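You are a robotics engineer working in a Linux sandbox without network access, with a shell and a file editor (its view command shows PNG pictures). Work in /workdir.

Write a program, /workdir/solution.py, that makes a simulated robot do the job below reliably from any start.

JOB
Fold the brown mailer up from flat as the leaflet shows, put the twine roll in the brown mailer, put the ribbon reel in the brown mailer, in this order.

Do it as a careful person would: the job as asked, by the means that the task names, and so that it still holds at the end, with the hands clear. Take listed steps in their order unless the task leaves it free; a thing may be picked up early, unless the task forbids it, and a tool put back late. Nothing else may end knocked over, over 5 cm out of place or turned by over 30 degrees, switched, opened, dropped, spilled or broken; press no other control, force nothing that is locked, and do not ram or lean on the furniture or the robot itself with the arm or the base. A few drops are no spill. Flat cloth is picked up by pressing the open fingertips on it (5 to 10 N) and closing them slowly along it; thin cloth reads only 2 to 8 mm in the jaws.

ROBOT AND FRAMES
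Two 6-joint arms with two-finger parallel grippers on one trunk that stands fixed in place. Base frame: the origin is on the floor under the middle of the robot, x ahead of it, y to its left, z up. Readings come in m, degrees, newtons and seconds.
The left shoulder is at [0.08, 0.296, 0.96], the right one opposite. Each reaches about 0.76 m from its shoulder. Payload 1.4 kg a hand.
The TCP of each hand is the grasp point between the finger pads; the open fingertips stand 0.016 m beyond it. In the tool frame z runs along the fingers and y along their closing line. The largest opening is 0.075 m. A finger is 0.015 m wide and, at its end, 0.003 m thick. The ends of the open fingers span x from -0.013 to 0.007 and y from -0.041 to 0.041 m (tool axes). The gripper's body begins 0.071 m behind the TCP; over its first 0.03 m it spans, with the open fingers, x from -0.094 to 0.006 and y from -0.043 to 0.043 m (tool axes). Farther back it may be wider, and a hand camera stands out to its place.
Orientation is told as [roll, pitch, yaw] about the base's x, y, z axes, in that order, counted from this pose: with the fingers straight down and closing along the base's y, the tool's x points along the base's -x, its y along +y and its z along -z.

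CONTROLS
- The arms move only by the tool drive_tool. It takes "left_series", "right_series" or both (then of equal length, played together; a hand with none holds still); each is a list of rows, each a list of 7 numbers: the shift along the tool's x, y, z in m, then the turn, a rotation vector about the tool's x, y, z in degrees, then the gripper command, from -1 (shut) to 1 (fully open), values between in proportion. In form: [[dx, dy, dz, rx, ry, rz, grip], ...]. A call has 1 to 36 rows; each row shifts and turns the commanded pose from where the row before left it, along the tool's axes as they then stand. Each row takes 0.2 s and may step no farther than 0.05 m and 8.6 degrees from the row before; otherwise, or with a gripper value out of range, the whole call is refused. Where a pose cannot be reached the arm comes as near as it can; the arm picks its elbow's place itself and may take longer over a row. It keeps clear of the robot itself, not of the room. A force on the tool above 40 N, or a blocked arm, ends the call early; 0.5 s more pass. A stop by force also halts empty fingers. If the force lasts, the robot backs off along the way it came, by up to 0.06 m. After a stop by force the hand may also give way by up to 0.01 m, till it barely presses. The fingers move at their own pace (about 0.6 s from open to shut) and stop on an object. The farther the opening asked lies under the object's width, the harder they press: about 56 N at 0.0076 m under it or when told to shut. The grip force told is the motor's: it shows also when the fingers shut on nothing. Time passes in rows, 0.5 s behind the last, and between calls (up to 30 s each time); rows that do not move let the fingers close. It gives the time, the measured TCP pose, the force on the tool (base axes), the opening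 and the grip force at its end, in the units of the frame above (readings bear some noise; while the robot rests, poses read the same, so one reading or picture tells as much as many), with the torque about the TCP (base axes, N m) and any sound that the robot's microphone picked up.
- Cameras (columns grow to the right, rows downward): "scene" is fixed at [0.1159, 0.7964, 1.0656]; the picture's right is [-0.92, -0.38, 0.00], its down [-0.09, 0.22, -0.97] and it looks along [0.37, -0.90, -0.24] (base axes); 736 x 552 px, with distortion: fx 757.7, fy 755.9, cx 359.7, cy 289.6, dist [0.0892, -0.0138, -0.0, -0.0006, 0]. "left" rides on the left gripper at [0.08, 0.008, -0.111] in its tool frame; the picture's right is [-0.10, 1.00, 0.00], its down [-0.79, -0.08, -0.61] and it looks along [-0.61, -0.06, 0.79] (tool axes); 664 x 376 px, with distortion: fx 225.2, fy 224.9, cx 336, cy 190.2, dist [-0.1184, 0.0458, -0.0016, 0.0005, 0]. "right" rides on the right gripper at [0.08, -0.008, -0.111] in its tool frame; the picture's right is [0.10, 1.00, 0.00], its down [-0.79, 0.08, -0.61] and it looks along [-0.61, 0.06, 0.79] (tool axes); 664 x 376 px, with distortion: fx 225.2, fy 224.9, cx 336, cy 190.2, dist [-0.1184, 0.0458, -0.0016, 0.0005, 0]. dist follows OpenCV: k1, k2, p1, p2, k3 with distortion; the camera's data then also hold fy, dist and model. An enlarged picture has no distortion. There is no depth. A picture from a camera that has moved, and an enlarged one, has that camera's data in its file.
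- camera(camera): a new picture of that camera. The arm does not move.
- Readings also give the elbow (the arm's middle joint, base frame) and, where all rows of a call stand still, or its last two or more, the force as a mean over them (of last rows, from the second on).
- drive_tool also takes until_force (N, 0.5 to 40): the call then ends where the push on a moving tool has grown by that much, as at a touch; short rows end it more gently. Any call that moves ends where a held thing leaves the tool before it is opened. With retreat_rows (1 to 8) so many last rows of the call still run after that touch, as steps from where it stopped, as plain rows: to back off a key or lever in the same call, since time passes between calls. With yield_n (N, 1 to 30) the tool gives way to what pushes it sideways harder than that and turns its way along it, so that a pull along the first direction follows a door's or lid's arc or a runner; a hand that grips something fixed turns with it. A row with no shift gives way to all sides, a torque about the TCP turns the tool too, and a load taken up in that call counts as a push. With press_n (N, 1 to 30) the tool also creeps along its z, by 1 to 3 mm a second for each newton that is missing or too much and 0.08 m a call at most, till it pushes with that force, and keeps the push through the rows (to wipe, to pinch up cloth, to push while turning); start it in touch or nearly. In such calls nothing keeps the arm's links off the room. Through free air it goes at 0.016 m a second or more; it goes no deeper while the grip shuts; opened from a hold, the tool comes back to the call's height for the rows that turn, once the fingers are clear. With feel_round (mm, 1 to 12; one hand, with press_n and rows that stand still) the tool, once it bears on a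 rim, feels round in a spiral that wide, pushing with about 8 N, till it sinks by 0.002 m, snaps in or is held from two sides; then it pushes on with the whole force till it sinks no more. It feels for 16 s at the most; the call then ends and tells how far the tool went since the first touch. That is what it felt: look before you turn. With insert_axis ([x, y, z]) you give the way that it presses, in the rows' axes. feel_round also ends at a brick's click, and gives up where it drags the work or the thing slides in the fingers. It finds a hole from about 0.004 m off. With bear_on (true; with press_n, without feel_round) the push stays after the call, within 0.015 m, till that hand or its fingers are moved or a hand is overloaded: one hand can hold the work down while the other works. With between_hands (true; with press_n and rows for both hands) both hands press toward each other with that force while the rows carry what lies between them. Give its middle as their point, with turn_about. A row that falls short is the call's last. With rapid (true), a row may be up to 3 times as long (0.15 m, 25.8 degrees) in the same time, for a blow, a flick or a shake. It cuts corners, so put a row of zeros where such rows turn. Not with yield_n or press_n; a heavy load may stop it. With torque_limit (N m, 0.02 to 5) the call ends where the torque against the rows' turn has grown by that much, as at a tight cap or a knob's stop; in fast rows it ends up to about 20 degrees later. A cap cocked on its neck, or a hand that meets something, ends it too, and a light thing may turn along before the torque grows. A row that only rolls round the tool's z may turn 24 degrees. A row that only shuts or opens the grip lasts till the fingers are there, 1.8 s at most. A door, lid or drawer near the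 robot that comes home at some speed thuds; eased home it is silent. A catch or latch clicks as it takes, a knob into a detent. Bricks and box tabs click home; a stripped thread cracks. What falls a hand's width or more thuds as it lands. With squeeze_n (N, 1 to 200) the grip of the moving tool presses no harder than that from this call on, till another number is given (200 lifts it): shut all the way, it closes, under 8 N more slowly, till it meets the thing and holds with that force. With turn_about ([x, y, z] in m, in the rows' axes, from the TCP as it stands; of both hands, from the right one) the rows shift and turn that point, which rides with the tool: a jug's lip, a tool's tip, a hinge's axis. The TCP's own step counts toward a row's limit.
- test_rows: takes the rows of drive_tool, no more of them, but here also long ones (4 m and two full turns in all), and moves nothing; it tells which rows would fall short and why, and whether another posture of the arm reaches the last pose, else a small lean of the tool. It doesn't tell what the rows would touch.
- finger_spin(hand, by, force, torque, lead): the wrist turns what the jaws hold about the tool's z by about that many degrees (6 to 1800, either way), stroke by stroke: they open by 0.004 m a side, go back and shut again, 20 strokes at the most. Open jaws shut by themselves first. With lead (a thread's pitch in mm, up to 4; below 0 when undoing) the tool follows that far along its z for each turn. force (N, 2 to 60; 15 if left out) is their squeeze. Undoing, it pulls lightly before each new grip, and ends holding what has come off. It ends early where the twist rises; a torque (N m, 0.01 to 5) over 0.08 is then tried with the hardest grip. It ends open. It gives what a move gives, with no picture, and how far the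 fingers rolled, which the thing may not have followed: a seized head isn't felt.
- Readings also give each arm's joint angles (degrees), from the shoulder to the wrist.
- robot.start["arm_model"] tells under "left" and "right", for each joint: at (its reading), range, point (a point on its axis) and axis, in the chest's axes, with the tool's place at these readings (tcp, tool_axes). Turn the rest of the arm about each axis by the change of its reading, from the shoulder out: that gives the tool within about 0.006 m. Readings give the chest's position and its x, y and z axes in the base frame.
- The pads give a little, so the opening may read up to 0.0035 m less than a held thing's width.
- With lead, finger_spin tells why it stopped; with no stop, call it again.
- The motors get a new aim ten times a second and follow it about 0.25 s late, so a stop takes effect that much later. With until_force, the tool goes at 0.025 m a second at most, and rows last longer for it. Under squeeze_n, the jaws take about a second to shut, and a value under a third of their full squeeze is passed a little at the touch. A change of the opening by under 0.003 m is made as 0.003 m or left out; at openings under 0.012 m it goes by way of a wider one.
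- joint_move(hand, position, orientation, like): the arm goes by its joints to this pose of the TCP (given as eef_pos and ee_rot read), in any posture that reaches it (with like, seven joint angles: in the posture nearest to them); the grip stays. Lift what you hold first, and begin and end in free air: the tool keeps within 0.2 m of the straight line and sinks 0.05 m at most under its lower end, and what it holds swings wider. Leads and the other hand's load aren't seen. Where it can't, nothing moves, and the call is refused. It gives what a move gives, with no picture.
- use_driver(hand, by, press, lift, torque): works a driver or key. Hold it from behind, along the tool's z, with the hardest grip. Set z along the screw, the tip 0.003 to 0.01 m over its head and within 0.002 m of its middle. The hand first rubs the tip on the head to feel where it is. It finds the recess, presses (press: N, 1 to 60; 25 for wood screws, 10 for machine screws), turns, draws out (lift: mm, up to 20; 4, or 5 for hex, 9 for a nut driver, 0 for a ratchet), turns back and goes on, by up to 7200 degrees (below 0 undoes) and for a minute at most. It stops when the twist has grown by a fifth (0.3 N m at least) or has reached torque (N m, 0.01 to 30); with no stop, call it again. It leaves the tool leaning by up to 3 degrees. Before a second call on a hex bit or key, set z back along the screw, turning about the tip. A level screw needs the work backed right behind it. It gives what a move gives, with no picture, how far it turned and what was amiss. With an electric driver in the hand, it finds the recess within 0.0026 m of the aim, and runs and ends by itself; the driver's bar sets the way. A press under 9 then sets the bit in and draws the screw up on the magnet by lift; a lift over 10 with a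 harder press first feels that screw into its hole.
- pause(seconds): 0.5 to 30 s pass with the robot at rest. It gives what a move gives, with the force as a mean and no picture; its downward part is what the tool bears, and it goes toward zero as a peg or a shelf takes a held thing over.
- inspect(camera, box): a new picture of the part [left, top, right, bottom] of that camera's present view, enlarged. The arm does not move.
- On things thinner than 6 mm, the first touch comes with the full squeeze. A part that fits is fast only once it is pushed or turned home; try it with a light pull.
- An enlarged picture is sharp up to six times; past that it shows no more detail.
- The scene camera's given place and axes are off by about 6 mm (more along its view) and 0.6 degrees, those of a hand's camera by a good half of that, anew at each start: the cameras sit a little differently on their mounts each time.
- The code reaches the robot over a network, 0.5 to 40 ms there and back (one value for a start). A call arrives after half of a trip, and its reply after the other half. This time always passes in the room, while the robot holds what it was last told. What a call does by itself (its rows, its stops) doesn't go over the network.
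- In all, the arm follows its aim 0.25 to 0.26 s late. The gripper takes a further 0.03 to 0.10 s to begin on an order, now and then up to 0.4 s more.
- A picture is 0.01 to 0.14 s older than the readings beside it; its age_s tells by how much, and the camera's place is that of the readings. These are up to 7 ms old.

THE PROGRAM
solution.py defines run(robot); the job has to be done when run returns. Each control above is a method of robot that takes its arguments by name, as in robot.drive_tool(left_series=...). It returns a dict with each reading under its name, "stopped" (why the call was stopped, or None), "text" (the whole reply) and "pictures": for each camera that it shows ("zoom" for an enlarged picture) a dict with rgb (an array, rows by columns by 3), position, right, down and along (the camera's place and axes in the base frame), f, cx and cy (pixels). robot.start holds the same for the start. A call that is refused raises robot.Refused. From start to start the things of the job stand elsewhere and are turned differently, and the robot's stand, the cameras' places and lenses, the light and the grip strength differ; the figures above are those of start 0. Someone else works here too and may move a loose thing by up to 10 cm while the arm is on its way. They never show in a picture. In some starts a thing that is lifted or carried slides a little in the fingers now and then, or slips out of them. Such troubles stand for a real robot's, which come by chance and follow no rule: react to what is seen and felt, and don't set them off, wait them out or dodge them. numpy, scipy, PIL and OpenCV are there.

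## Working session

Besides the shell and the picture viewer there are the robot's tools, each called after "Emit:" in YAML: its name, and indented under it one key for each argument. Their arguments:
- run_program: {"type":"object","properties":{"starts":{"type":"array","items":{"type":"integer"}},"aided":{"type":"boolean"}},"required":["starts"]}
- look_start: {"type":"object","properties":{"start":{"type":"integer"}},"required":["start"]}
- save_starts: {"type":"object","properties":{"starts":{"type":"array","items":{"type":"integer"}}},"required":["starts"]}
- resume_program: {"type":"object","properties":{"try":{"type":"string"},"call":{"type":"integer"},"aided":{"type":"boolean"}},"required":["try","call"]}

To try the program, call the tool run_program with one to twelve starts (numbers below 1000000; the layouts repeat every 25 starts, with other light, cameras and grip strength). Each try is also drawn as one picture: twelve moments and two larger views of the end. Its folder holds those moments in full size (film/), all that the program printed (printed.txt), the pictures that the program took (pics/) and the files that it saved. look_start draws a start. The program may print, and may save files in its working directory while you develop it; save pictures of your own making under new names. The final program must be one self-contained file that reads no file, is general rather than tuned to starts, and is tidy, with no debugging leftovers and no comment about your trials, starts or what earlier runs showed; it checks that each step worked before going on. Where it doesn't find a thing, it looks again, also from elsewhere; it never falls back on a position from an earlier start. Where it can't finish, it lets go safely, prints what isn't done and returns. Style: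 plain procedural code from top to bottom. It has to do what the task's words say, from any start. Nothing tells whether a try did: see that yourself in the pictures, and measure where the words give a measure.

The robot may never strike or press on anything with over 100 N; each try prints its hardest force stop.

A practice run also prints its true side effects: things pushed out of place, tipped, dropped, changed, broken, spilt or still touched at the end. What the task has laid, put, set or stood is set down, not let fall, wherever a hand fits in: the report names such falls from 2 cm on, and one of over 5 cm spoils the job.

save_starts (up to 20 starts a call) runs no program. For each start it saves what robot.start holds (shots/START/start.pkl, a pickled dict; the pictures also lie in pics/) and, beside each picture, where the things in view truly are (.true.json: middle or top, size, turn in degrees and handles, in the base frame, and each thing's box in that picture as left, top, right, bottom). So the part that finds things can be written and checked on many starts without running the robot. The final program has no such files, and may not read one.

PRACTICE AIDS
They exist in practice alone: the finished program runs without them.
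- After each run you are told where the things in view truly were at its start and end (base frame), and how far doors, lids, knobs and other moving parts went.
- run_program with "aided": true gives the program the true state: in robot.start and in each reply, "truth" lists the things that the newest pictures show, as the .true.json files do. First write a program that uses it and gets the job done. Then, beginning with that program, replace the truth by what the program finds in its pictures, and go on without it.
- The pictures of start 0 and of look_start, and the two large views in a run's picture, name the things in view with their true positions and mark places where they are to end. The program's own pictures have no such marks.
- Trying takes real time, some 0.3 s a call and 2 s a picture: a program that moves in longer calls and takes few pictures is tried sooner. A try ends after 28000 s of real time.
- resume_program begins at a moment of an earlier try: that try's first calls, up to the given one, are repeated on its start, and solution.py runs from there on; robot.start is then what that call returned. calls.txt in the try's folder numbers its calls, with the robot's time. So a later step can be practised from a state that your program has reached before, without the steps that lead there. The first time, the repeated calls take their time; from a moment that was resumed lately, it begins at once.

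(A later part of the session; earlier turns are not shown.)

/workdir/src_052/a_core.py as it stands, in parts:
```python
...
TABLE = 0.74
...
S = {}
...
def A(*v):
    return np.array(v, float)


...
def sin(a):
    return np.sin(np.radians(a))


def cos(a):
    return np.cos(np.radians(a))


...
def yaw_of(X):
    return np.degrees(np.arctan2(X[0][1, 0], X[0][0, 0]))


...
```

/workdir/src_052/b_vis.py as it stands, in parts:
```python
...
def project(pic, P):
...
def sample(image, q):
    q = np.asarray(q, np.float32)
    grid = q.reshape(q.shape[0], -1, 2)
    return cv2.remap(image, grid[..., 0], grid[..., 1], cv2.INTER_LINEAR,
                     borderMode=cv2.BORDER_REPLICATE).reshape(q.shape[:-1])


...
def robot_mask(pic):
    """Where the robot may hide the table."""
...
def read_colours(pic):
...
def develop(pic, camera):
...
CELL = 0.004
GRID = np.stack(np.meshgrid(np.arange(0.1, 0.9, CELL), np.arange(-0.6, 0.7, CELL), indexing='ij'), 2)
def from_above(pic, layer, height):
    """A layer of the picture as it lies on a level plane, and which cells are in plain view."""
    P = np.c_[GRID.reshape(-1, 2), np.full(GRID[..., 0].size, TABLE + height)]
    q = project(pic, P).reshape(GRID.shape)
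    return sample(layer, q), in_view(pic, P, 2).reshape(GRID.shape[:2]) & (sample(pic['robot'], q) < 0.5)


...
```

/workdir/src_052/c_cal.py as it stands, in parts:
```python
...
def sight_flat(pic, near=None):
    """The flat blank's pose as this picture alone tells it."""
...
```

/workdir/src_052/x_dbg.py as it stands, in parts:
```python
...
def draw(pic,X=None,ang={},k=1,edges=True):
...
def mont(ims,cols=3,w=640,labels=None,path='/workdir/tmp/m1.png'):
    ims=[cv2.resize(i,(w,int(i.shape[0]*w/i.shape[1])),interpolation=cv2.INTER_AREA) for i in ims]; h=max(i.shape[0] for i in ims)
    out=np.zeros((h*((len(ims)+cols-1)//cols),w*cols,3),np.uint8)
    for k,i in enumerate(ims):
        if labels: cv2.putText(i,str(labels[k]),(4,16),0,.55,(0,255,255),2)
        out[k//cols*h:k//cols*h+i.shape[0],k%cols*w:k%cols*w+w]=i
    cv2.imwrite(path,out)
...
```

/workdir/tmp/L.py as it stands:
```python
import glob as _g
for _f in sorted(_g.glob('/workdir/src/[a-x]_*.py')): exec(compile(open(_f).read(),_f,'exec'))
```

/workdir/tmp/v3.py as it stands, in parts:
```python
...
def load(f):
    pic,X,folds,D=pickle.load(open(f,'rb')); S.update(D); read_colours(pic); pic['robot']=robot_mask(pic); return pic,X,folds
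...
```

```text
truly, at the end (base frame, m): brown mailer middle [0.423, -0.119, 0.741], turned 13.0 degrees; twine roll middle [0.405, 0.261, 0.759], turned 16.0 degrees; brown mailer inside top [0.422, -0.115, 0.743], turned 13.0 degrees; ribbon reel middle [0.296, -0.317, 0.75], turned -56.0 degrees; brown mailer left front ear middle [0.335, -0.217, 0.741], turned to -0.0 degrees (shut 90.0, open 0.0); brown mailer front wall middle [0.44, -0.194, 0.741], turned to 0.0 degrees (shut 90.0, open 0.0); wooden tray middle [0.415, 0.495, 0.754], turned -90.0 degrees; brown mailer left wall top middle [0.281, -0.15, 0.741], turned to -0.0 degrees (shut 90.0, open 0.0); brown mailer left outer wall middle [0.31, -0.144, 0.741], turned to -0.0 degrees (shut 90.0, open 0.0); brown mailer left inner wall middle [0.253, -0.156, 0.741], turned to -0.0 degrees (shut 90.0, open 0.0); brown mailer tuck flap middle [0.373, 0.103, 0.741], turned to -0.0 degrees (shut 90.0, open 0.0); brown mailer left back ear middle [0.301, -0.067, 0.741], turned to 0.0 degrees (shut 90.0, open 0.0); brown mailer right front ear middle [0.544, -0.17, 0.741], turned to -0.0 degrees (shut 90.0, open 0.0); brown mailer back wall middle [0.406, -0.042, 0.741], turned to -0.0 degrees (shut 90.0, open 0.0); brown mailer lid middle [0.389, 0.032, 0.741], turned to -0.0 degrees (shut 90.0, open 0.0); brown mailer right outer wall middle [0.535, -0.094, 0.741], turned to -0.0 degrees (shut 90.0, open 0.0)
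truly, parts that move: brown mailer left front ear turns from 90 (shut) to 0 (open) degrees: -0 at the start, -0 to -0 on the way, -0 at the end; brown mailer left lid wing turns from 90 (shut) to 0 (open) degrees: 0 at the start, 0 to 0 on the way, 0 at the end; brown mailer front wall turns from 90 (shut) to 0 (open) degrees: 0 at the start, 0 to 0 on the way, 0 at the end; brown mailer left outer wall turns from 90 (shut) to 0 (open) degrees: -0 at the start, -0 to -0 on the way, -0 at the end; brown mailer left wall top turns from 90 (shut) to 0 (open) degrees: -0 at the start, -0 to -0 on the way, -0 at the end; brown mailer left back ear turns from 90 (shut) to 0 (open) degrees: 0 at the start, 0 to 0 on the way, 0 at the end; brown mailer left inner wall turns from 90 (shut) to 0 (open) degrees: -0 at the start, -0 to -0 on the way, -0 at the end; brown mailer lid turns from 90 (shut) to 0 (open) degrees: -0 at the start, -0 to -0 on the way, -0 at the end
misfit [0.4  0.82 0.61 1.16 0.83 1.44 1.09 0.76 0.56 0.63 0.81 0.97 1.25 1.03 0.83 0.85 0.49 0.45 0.76 0.69 0.62 0.46 0.58 0.8  0.38] 25
cal True
== MARK cal call 82 t 93.9
{'twine roll': array([0.41, 0.26, 0.76]), 'ribbon reel': array([ 0.3 , -0.32,  0.75])}
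twine roll [0.405, 0.261, 0.759] [0.01 0.   0.  ]
CUT None ["right hand out of reach, approached as far as the arm can: row 6 (row 6: the arm would meet the robot's body; short by 0.029 m and 2.0 degrees)"]
CUT None ["right hand out of reach, approached as far as the arm can: row 1 (row 1: the arm would meet the robot's body; short by 0.014 m and 0.0 degrees)"]
ribbon reel [0.296, -0.317, 0.75] [0.01 0.   0.  ]

start 24: the program ran to its end; ended at 117 s after 104 calls; force stops 0; side effects: none; picture: runs/053_start24/film.png
truly, at the start (base frame, m): brown mailer middle [0.401, 0.101, 0.741], turned -169.0 degrees; twine roll middle [0.308, 0.347, 0.759], turned 122.0 degrees; brown mailer inside top [0.401, 0.097, 0.743], turned -169.0 degrees; ribbon reel middle [0.501, -0.224, 0.75], turned -114.0 degrees; brown mailer front wall middle [0.386, 0.177, 0.741], turned to 0.0 degrees (shut 90.0, open 0.0); brown mailer right front ear middle [0.281, 0.156, 0.741], turned to -0.0 degrees (shut 90.0, open 0.0); brown mailer right outer wall middle [0.288, 0.08, 0.741], turned to -0.0 degrees (shut 90.0, open 0.0); brown mailer right lid wing middle [0.335, -0.069, 0.741], turned to 0.0 degrees (shut 90.0, open 0.0); brown mailer right back ear middle [0.31, 0.006, 0.741], turned to 0.0 degrees (shut 90.0, open 0.0); brown mailer right wall top middle [0.258, 0.074, 0.741], turned to -0.0 degrees (shut 90.0, open 0.0); brown mailer left front ear middle [0.492, 0.196, 0.741], turned to -0.0 degrees (shut 90.0, open 0.0); brown mailer right inner wall middle [0.23, 0.069, 0.741], turned to -0.0 degrees (shut 90.0, open 0.0); brown mailer left outer wall middle [0.514, 0.122, 0.741], turned to -0.0 degrees (shut 90.0, open 0.0); brown mailer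 back wall middle [0.415, 0.024, 0.741], turned to -0.0 degrees (shut 90.0, open 0.0); brown mailer lid middle [0.43, -0.051, 0.741], turned to -0.0 degrees (shut 90.0, open 0.0); brown mailer left wall top middle [0.543, 0.128, 0.741], turned to -0.0 degrees (shut 90.0, open 0.0)
truly, at the end (base frame, m): brown mailer middle [0.401, 0.101, 0.741], turned -169.0 degrees; twine roll middle [0.308, 0.347, 0.759], turned 122.0 degrees; brown mailer inside top [0.401, 0.097, 0.743], turned -169.0 degrees; ribbon reel middle [0.501, -0.224, 0.75], turned -114.0 degrees; brown mailer front wall middle [0.386, 0.177, 0.741], turned to 0.0 degrees (shut 90.0, open 0.0); brown mailer right front ear middle [0.281, 0.156, 0.741], turned to -0.0 degrees (shut 90.0, open 0.0); brown mailer left front ear middle [0.492, 0.196, 0.741], turned to -0.0 degrees (shut 90.0, open 0.0); brown mailer tuck flap middle [0.443, -0.122, 0.741], turned to -0.0 degrees (shut 90.0, open 0.0); brown mailer right lid wing middle [0.335, -0.069, 0.741], turned to 0.0 degrees (shut 90.0, open 0.0); brown mailer right outer wall middle [0.288, 0.08, 0.741], turned to -0.0 degrees (shut 90.0, open 0.0); brown mailer right wall top middle [0.258, 0.074, 0.741], turned to -0.0 degrees (shut 90.0, open 0.0); wooden tray middle [0.415, 0.595, 0.754], turned -90.0 degrees; brown mailer left outer wall middle [0.514, 0.122, 0.741], turned to -0.0 degrees (shut 90.0, open 0.0); brown mailer right inner wall middle [0.23, 0.069, 0.741], turned to -0.0 degrees (shut 90.0, open 0.0); brown mailer lid middle [0.43, -0.051, 0.741], turned to -0.0 degrees (shut 90.0, open 0.0); brown mailer left wall top middle [0.543, 0.128, 0.741], turned to -0.0 degrees (shut 90.0, open 0.0)
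truly, parts that move: brown mailer front wall turns from 90 (shut) to 0 (open) degrees: 0 at the start, 0 to 0 on the way, 0 at the end; brown mailer right front ear turns from 90 (shut) to 0 (open) degrees: -0 at the start, -0 to -0 on the way, -0 at the end; brown mailer right outer wall turns from 90 (shut) to 0 (open) degrees: -0 at the start, -0 to -0 on the way, -0 at the end; brown mailer right lid wing turns from 90 (shut) to 0 (open) degrees: 0 at the start, 0 to 0 on the way, 0 at the end; brown mailer right back ear turns from 90 (shut) to 0 (open) degrees: 0 at the start, 0 to 0 on the way, 0 at the end; brown mailer right wall top turns from 90 (shut) to 0 (open) degrees: -0 at the start, -0 to -0 on the way, -0 at the end; brown mailer left front ear turns from 90 (shut) to 0 (open) degrees: -0 at the start, -0 to -0 on the way, -0 at the end; brown mailer right inner wall turns from 90 (shut) to 0 (open) degrees: -0 at the start, -0 to -0 on the way, -0 at the end
CUT None ['left hand out of reach, approached as far as the arm can: row 2 (row 2: the arm would meet the other arm; short by 0.014 m and 6.0 degrees)']
CUT None ['left hand out of reach, approached as far as the arm can: row 7 (row 7: the arm would meet the other arm; short by 0.005 m and 5.0 degrees)']
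CUT None ['left hand out of reach, approached as far as the arm can: row 1 (row 1: the arm would meet the other arm; short by 0.004 m and 3.0 degrees)']
CUT None ['left hand out of reach, approached as far as the arm can: row 8 (row 8: the arm would meet the other arm; short by 0.004 m and 3.0 degrees)']
CUT None ['left hand out of reach, approached as far as the arm can: row 1 (row 1: the arm would meet the other arm; short by 0.004 m and 4.0 degrees)']
misfit [0.34 1.26 0.81 0.8  0.56 0.74 0.67 0.52 0.86 0.27 0.89 0.7  1.2  0.94 0.63 0.57 0.45 0.63 0.63 0.31] 20
cal True
== MARK cal call 72 t 83.3
{'twine roll': array([0.31, 0.35, 0.76]), 'ribbon reel': array([ 0.5 , -0.22,  0.75])}
twine roll [0.308, 0.347, 0.759] [-0.    0.01  0.  ]
ribbon reel [0.501, -0.224, 0.75] [-0.    0.01  0.  ]
```

```bash
cd /workdir && cat > tmp/v4.py <<'EOF'
exec(open('tmp/L.py').read())
import glob,json
from PIL import Image
D,_=pickle.load(open('runs/053_start6/cal.pkl','rb')); S.update(D)
fs=sorted(glob.glob('runs/053_start6/pics/*scene.png')); print(fs)
ims=[]
for f in fs:
    pic=json.load(open(f[:-4]+'.json')); pic['rgb']=np.array(Image.open(f).convert('RGB')); pic=develop(pic,'scene')
    F=sight_flat(pic); print(F and (F['X'][1]*1000,yaw_of(F['X']),F['hits'],F['share'],np.sqrt(np.diag(F['cov']))[:3]*1000)); ims.append(draw(pic,F and F['X']))
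mont(ims,3,600)
EOF
python3 tmp/v4.py
```

```text
['runs/053_start6/pics/000_scene.png', 'runs/053_start6/pics/001_scene.png', 'runs/053_start6/pics/002_scene.png', 'runs/053_start6/pics/098_scene.png']
(array([ 431.36, -138.61,  746.62]), np.float64(-54.66555536822623), 292, 0.9012345679012346, array([ 5.34, 11.66,  4.98]))
(array([ 431.46, -139.03,  746.43]), np.float64(-54.63527952870172), 293, 0.904320987654321, array([ 5.31, 11.61,  4.95]))
(array([ 431.71, -139.19,  746.43]), np.float64(-54.684661891685074), 295, 0.9076923076923077, array([ 5.34, 11.67,  4.98]))
(array([ 431.85, -140.08,  745.94]), np.float64(-54.69517292107659), 323, 0.9969135802469136, array([ 5.26, 11.32,  4.79]))
```

View /workdir/tmp/m1.png

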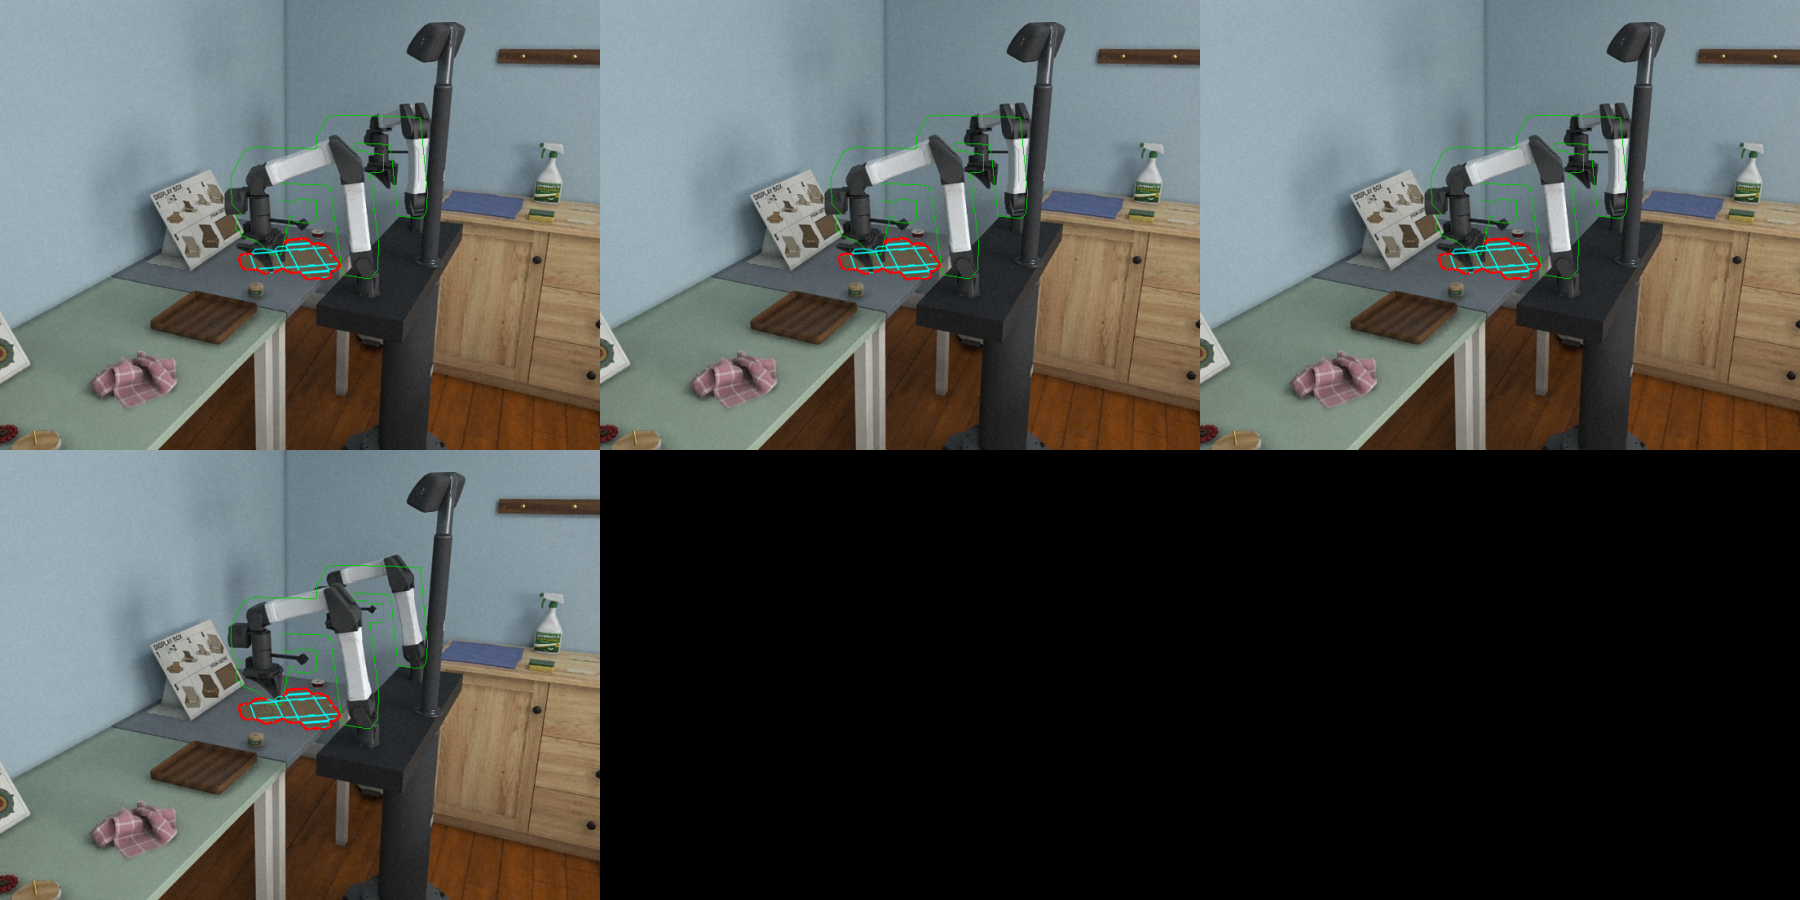

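```bash
cd /workdir && cat > tmp/v5.py <<'EOF'
exec(open('tmp/L.py').read())
import glob,json,sys
def load(f):
    pic,X,folds,D=pickle.load(open(f,'rb')); S.update(D); read_colours(pic); pic['robot']=robot_mask(pic); return pic,X,folds
ims=[]
for s in (2,4,16,21,24):
    for k in (2,3,4,5):
        pic,X,_=load(f'runs/053_start{s}/v{k:03d}.pkl'); ims.append(draw(pic))
mont(ims,4,480)
ims=[]
for s in (0,2,4,11,12,16,17,18,21,24):
    for k in (7,8):
        pic,X,_=load(f'runs/053_start{s}/v{k:03d}.pkl'); ims.append(pic['rgb'][100:330,180:490,::-1].copy())
mont(ims,6,310,path='/workdir/tmp/m2.png')
EOF
python3 tmp/v5.py
```

```text
(no output)
```

View /workdir/tmp/m1.png

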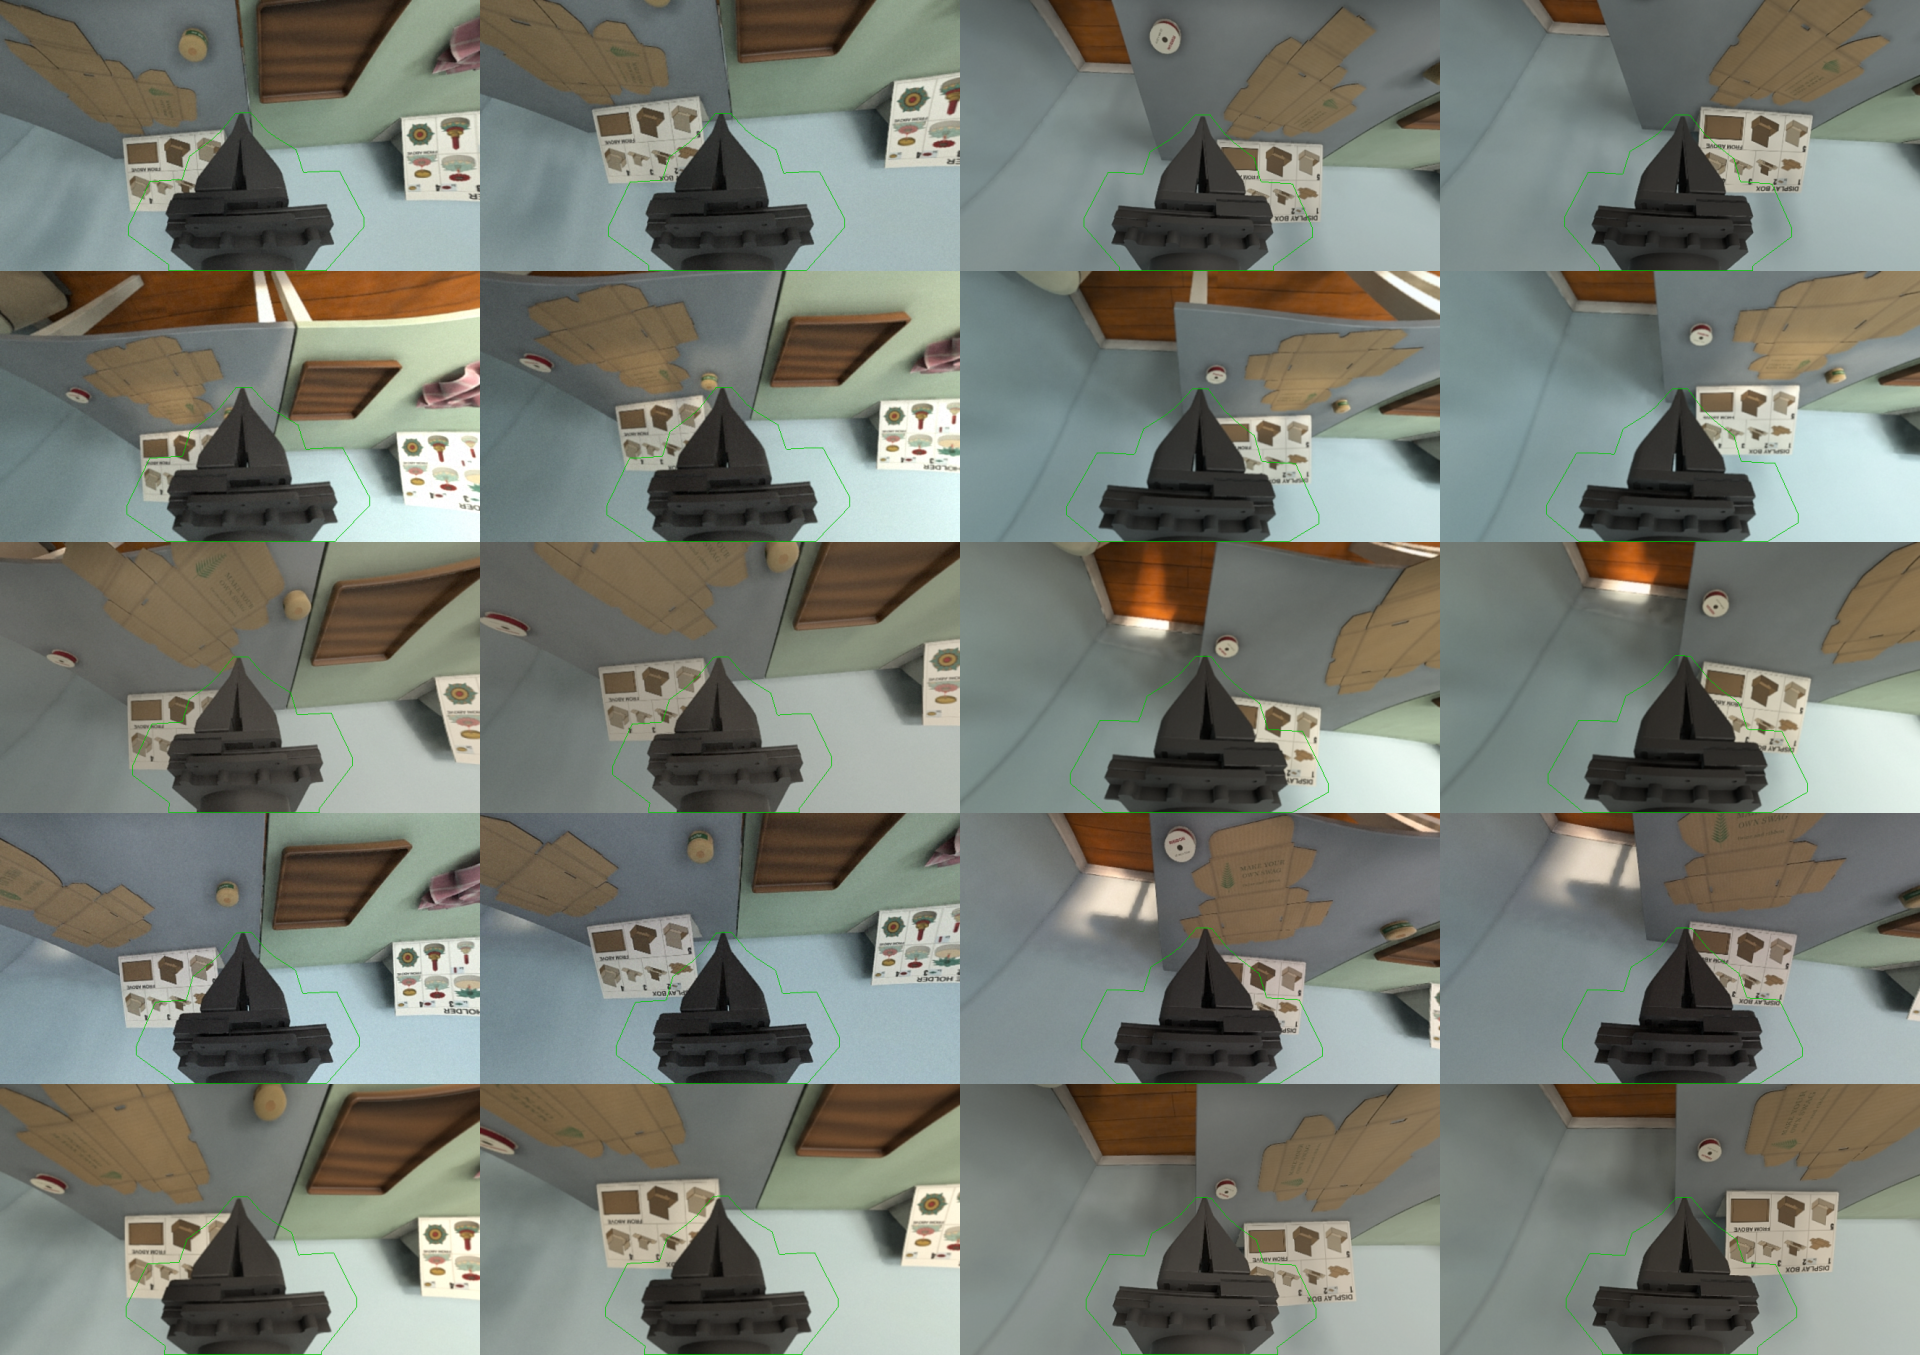

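View /workdir/tmp/m2.png

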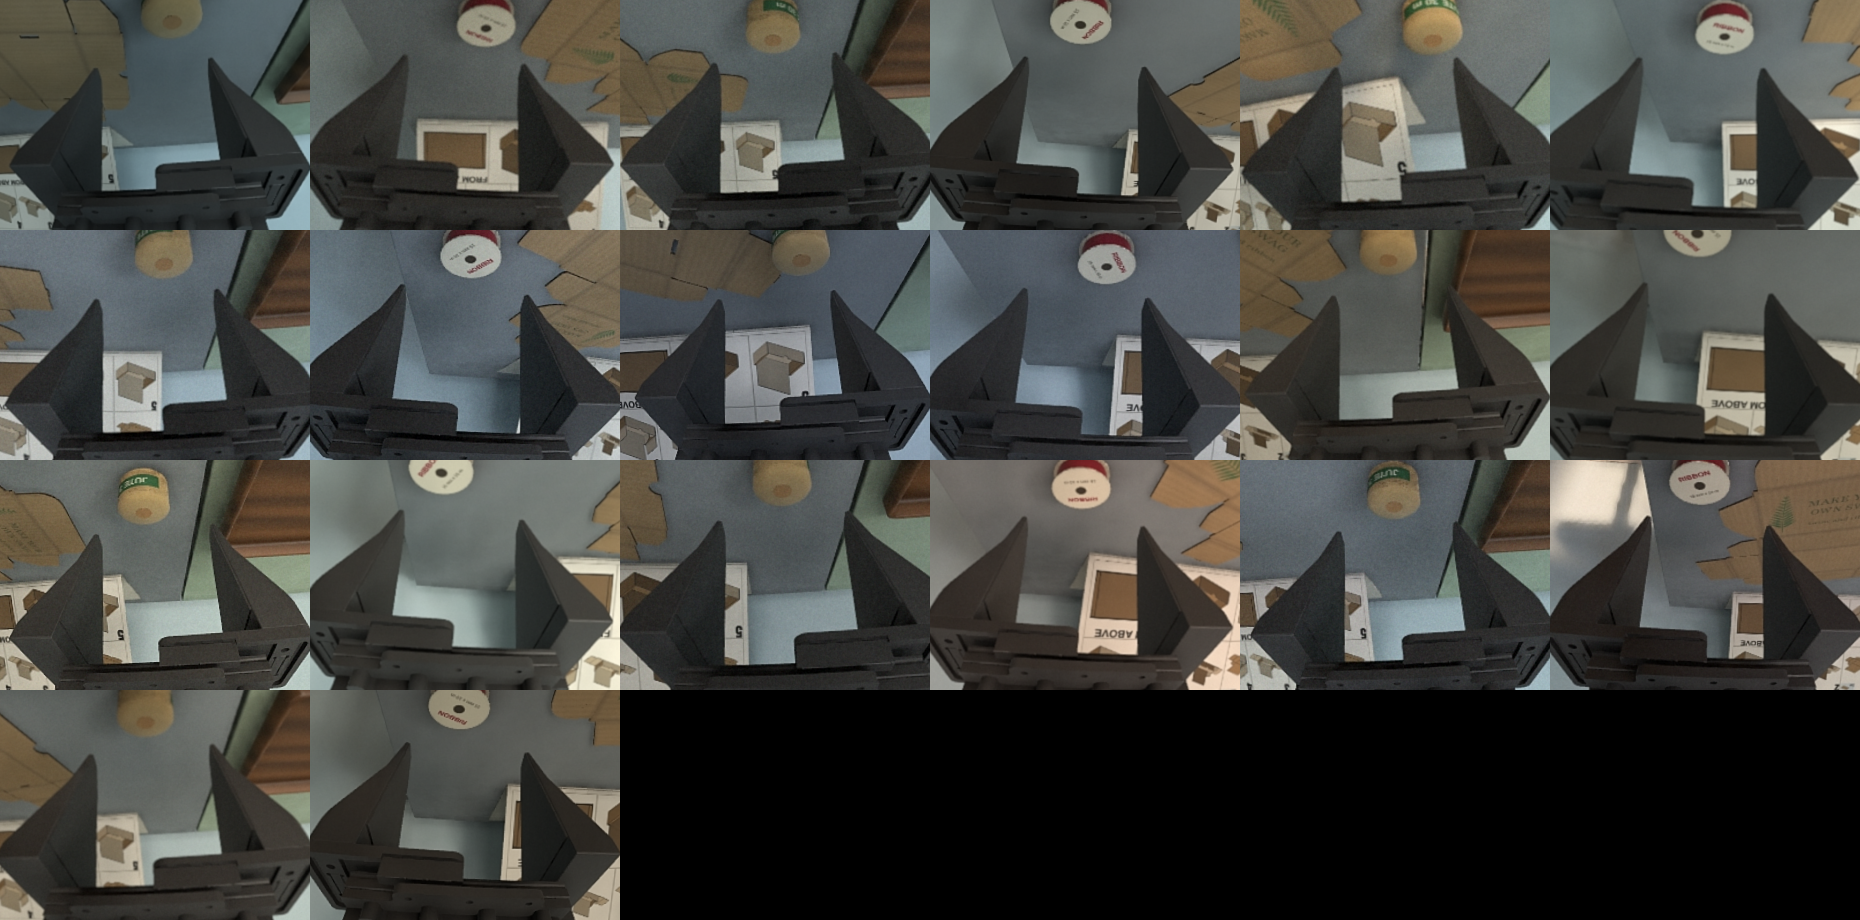

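```bash
cd /workdir && cat > tmp/v6.py <<'EOF'
exec(open('tmp/L.py').read())
import glob,json,sys
def load(f):
    pic,X,folds,D=pickle.load(open(f,'rb')); S.update(D); read_colours(pic); pic['robot']=robot_mask(pic); return pic,X,folds
ims=[];L=[]
for s in (0,2,4,11,12,16,17,18,21,23,24):
    acc=np.zeros(GRID.shape[:2]+(3,)); n=np.zeros(GRID.shape[:2])
    for k in (2,3,4,5):
        pic,X,_=load(f'runs/053_start{s}/v{k:03d}.pkl')
        ch=[from_above(pic,pic['rgb'][...,c].astype(np.float32),0) for c in (2,1,0)]
        w=ch[0][1]*np.exp(-((GRID[...,1]-pic['position'][1])/.12)**2)*(1 if k%2==0 else 1e-2)
        acc+=np.stack([c[0] for c in ch],2)*w[...,None]; n+=w
    im=cv2.resize(np.clip(acc/np.maximum(n,1e-12)[...,None]*1.4,0,255).astype(np.uint8)[::-1,::-1],None,fx=2,fy=2)
    px=lambda x,y:(int((0.7-y)/CELL*2),int((0.9-x)/CELL*2))
    for y in (-.4,-.3,-.2,.2,.3,.4): cv2.line(im,px(.2,y),px(.8,y),(0,255,255) if abs(y)==.3 else (0,140,140),1)
    for x in (.3,.6,.7): cv2.line(im,px(x,-.5),px(x,.5),(0,140,140),1)
    ims.append(im[30:370,60:620]); L.append(s)
mont(ims,3,560,L)
EOF
python3 tmp/v6.py
```

```text
(no output)
```

View /workdir/tmp/m1.png

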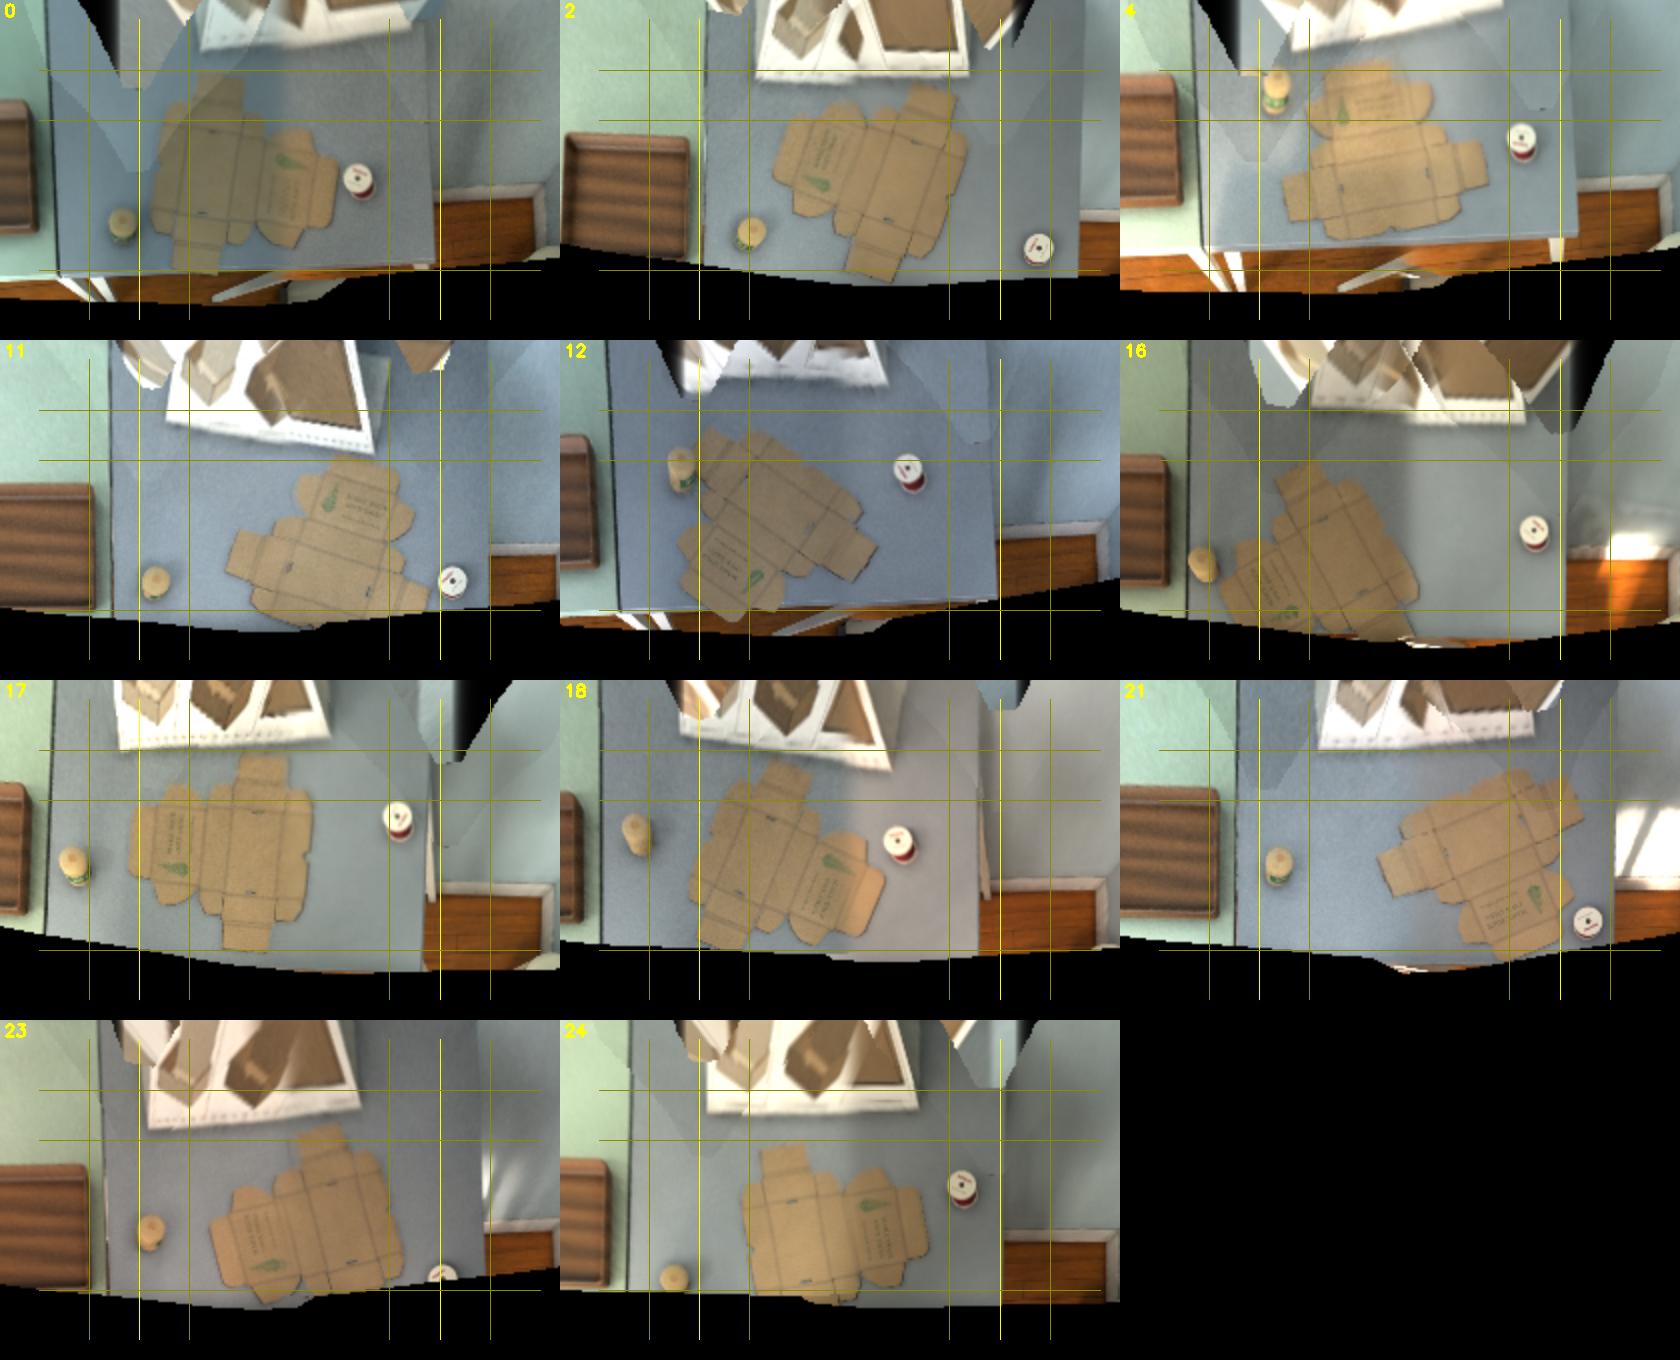

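```bash
cd /workdir
cat > tmp/v7.py <<'EOF'
exec(open('tmp/L.py').read())
import glob,json,sys
def load(f):
    pic,X,folds,D=pickle.load(open(f,'rb')); S.update(D); read_colours(pic); pic['robot']=robot_mask(pic); return pic,X,folds
for s in (0,2,4,11,12,16,17,18,21,23,24):
    items,(Q,d)=pickle.load(open(f'runs/053_start{s}/items.pkl','rb'))
    out=[]
    for k,name,H in ((2,'twine roll',.038),(7,'twine roll',.038),(4,'ribbon reel',.02),(8,'ribbon reel',.02)):
        pic,X,_=load(f'runs/053_start{s}/v{k:03d}.pkl')
        c=Q@items[name]+d; c[2]=TABLE+H
        ring=lambda r,z=0:project(pic,c+A(*[(r*cos(a),r*sin(a),z) for a in range(0,360,20)]))
        f=lambda q:[np.median(sample(pic[l],q)) for l in ('red','yellow','light')]
        a,b=f(ring(.016)),f(ring(.05,-H))
        out.append(f'top {a[0]:.2f},{a[1]:.2f} x{a[2]/b[2]:.1f} tab {b[0]:.2f},{b[1]:.2f},{b[2]:.0f}')
    print(s,' | '.join(out))
EOF
python3 tmp/v7.py
```

```text
0 top 0.15,0.31 x1.0 tab -0.05,-0.02,80 | top 0.13,0.27 x1.0 tab -0.05,-0.02,83 | top 0.02,0.08 x1.7 tab -0.04,-0.02,76 | top 0.02,0.09 x1.8 tab -0.04,-0.02,79
2 top 0.13,0.29 x1.0 tab -0.05,-0.03,107 | top 0.10,0.23 x1.1 tab -0.05,-0.03,95 | top 0.02,0.08 x1.7 tab -0.05,-0.03,86 | top 0.01,0.08 x1.7 tab -0.05,-0.03,88
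4 top 0.05,0.02 x0.9 tab 0.03,0.01,60 | top 0.16,0.30 x1.1 tab -0.01,0.02,110 | top 0.03,0.08 x1.7 tab -0.05,-0.02,99 | top 0.02,0.09 x1.6 tab -0.04,-0.02,106
11 top 0.14,0.32 x1.1 tab -0.05,-0.03,105 | top 0.12,0.26 x1.1 tab -0.05,-0.03,98 | top 0.03,0.09 x1.7 tab -0.05,-0.03,95 | top 0.02,0.09 x1.8 tab -0.04,-0.03,93
12 top 0.11,0.21 x1.1 tab 0.04,0.01,83 | top 0.14,0.29 x1.1 tab 0.05,0.13,81 | top 0.02,0.07 x1.3 tab -0.05,-0.02,85 | top 0.03,0.10 x1.7 tab -0.04,-0.02,89
16 top 0.16,0.33 x1.2 tab -0.04,0.13,75 | top 0.14,0.27 x1.2 tab -0.03,0.10,85 | top 0.03,0.08 x1.5 tab -0.04,-0.02,97 | top 0.02,0.08 x1.6 tab -0.04,-0.02,90
17 top 0.13,0.28 x1.1 tab -0.04,-0.01,116 | top 0.11,0.24 x1.1 tab -0.04,-0.01,109 | top 0.03,0.08 x1.6 tab -0.05,-0.02,105 | top 0.02,0.08 x1.6 tab -0.05,-0.02,114
18 top 0.12,0.26 x1.1 tab -0.04,-0.02,97 | top 0.13,0.27 x1.1 tab -0.04,-0.02,93 | top 0.02,0.08 x1.5 tab -0.04,-0.02,109 | top 0.03,0.09 x1.6 tab -0.04,-0.02,109
21 top 0.10,0.24 x1.0 tab -0.06,-0.02,109 | top 0.08,0.19 x1.1 tab -0.06,-0.03,95 | top 0.02,0.09 x1.7 tab -0.05,-0.03,85 | top 0.02,0.08 x1.8 tab -0.04,-0.03,82
23 top 0.12,0.27 x1.1 tab -0.06,-0.03,94 | top 0.09,0.22 x1.1 tab -0.05,-0.03,93 | top 0.02,0.08 x1.6 tab -0.05,-0.03,88 | top 0.01,0.08 x1.9 tab -0.06,-0.03,80
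24 top 0.14,0.32 x1.1 tab -0.05,-0.03,101 | top 0.07,0.16 x1.1 tab -0.05,-0.03,92 | top 0.03,0.08 x1.7 tab -0.05,-0.03,74 | top 0.02,0.08 x1.7 tab -0.05,-0.03,81
```

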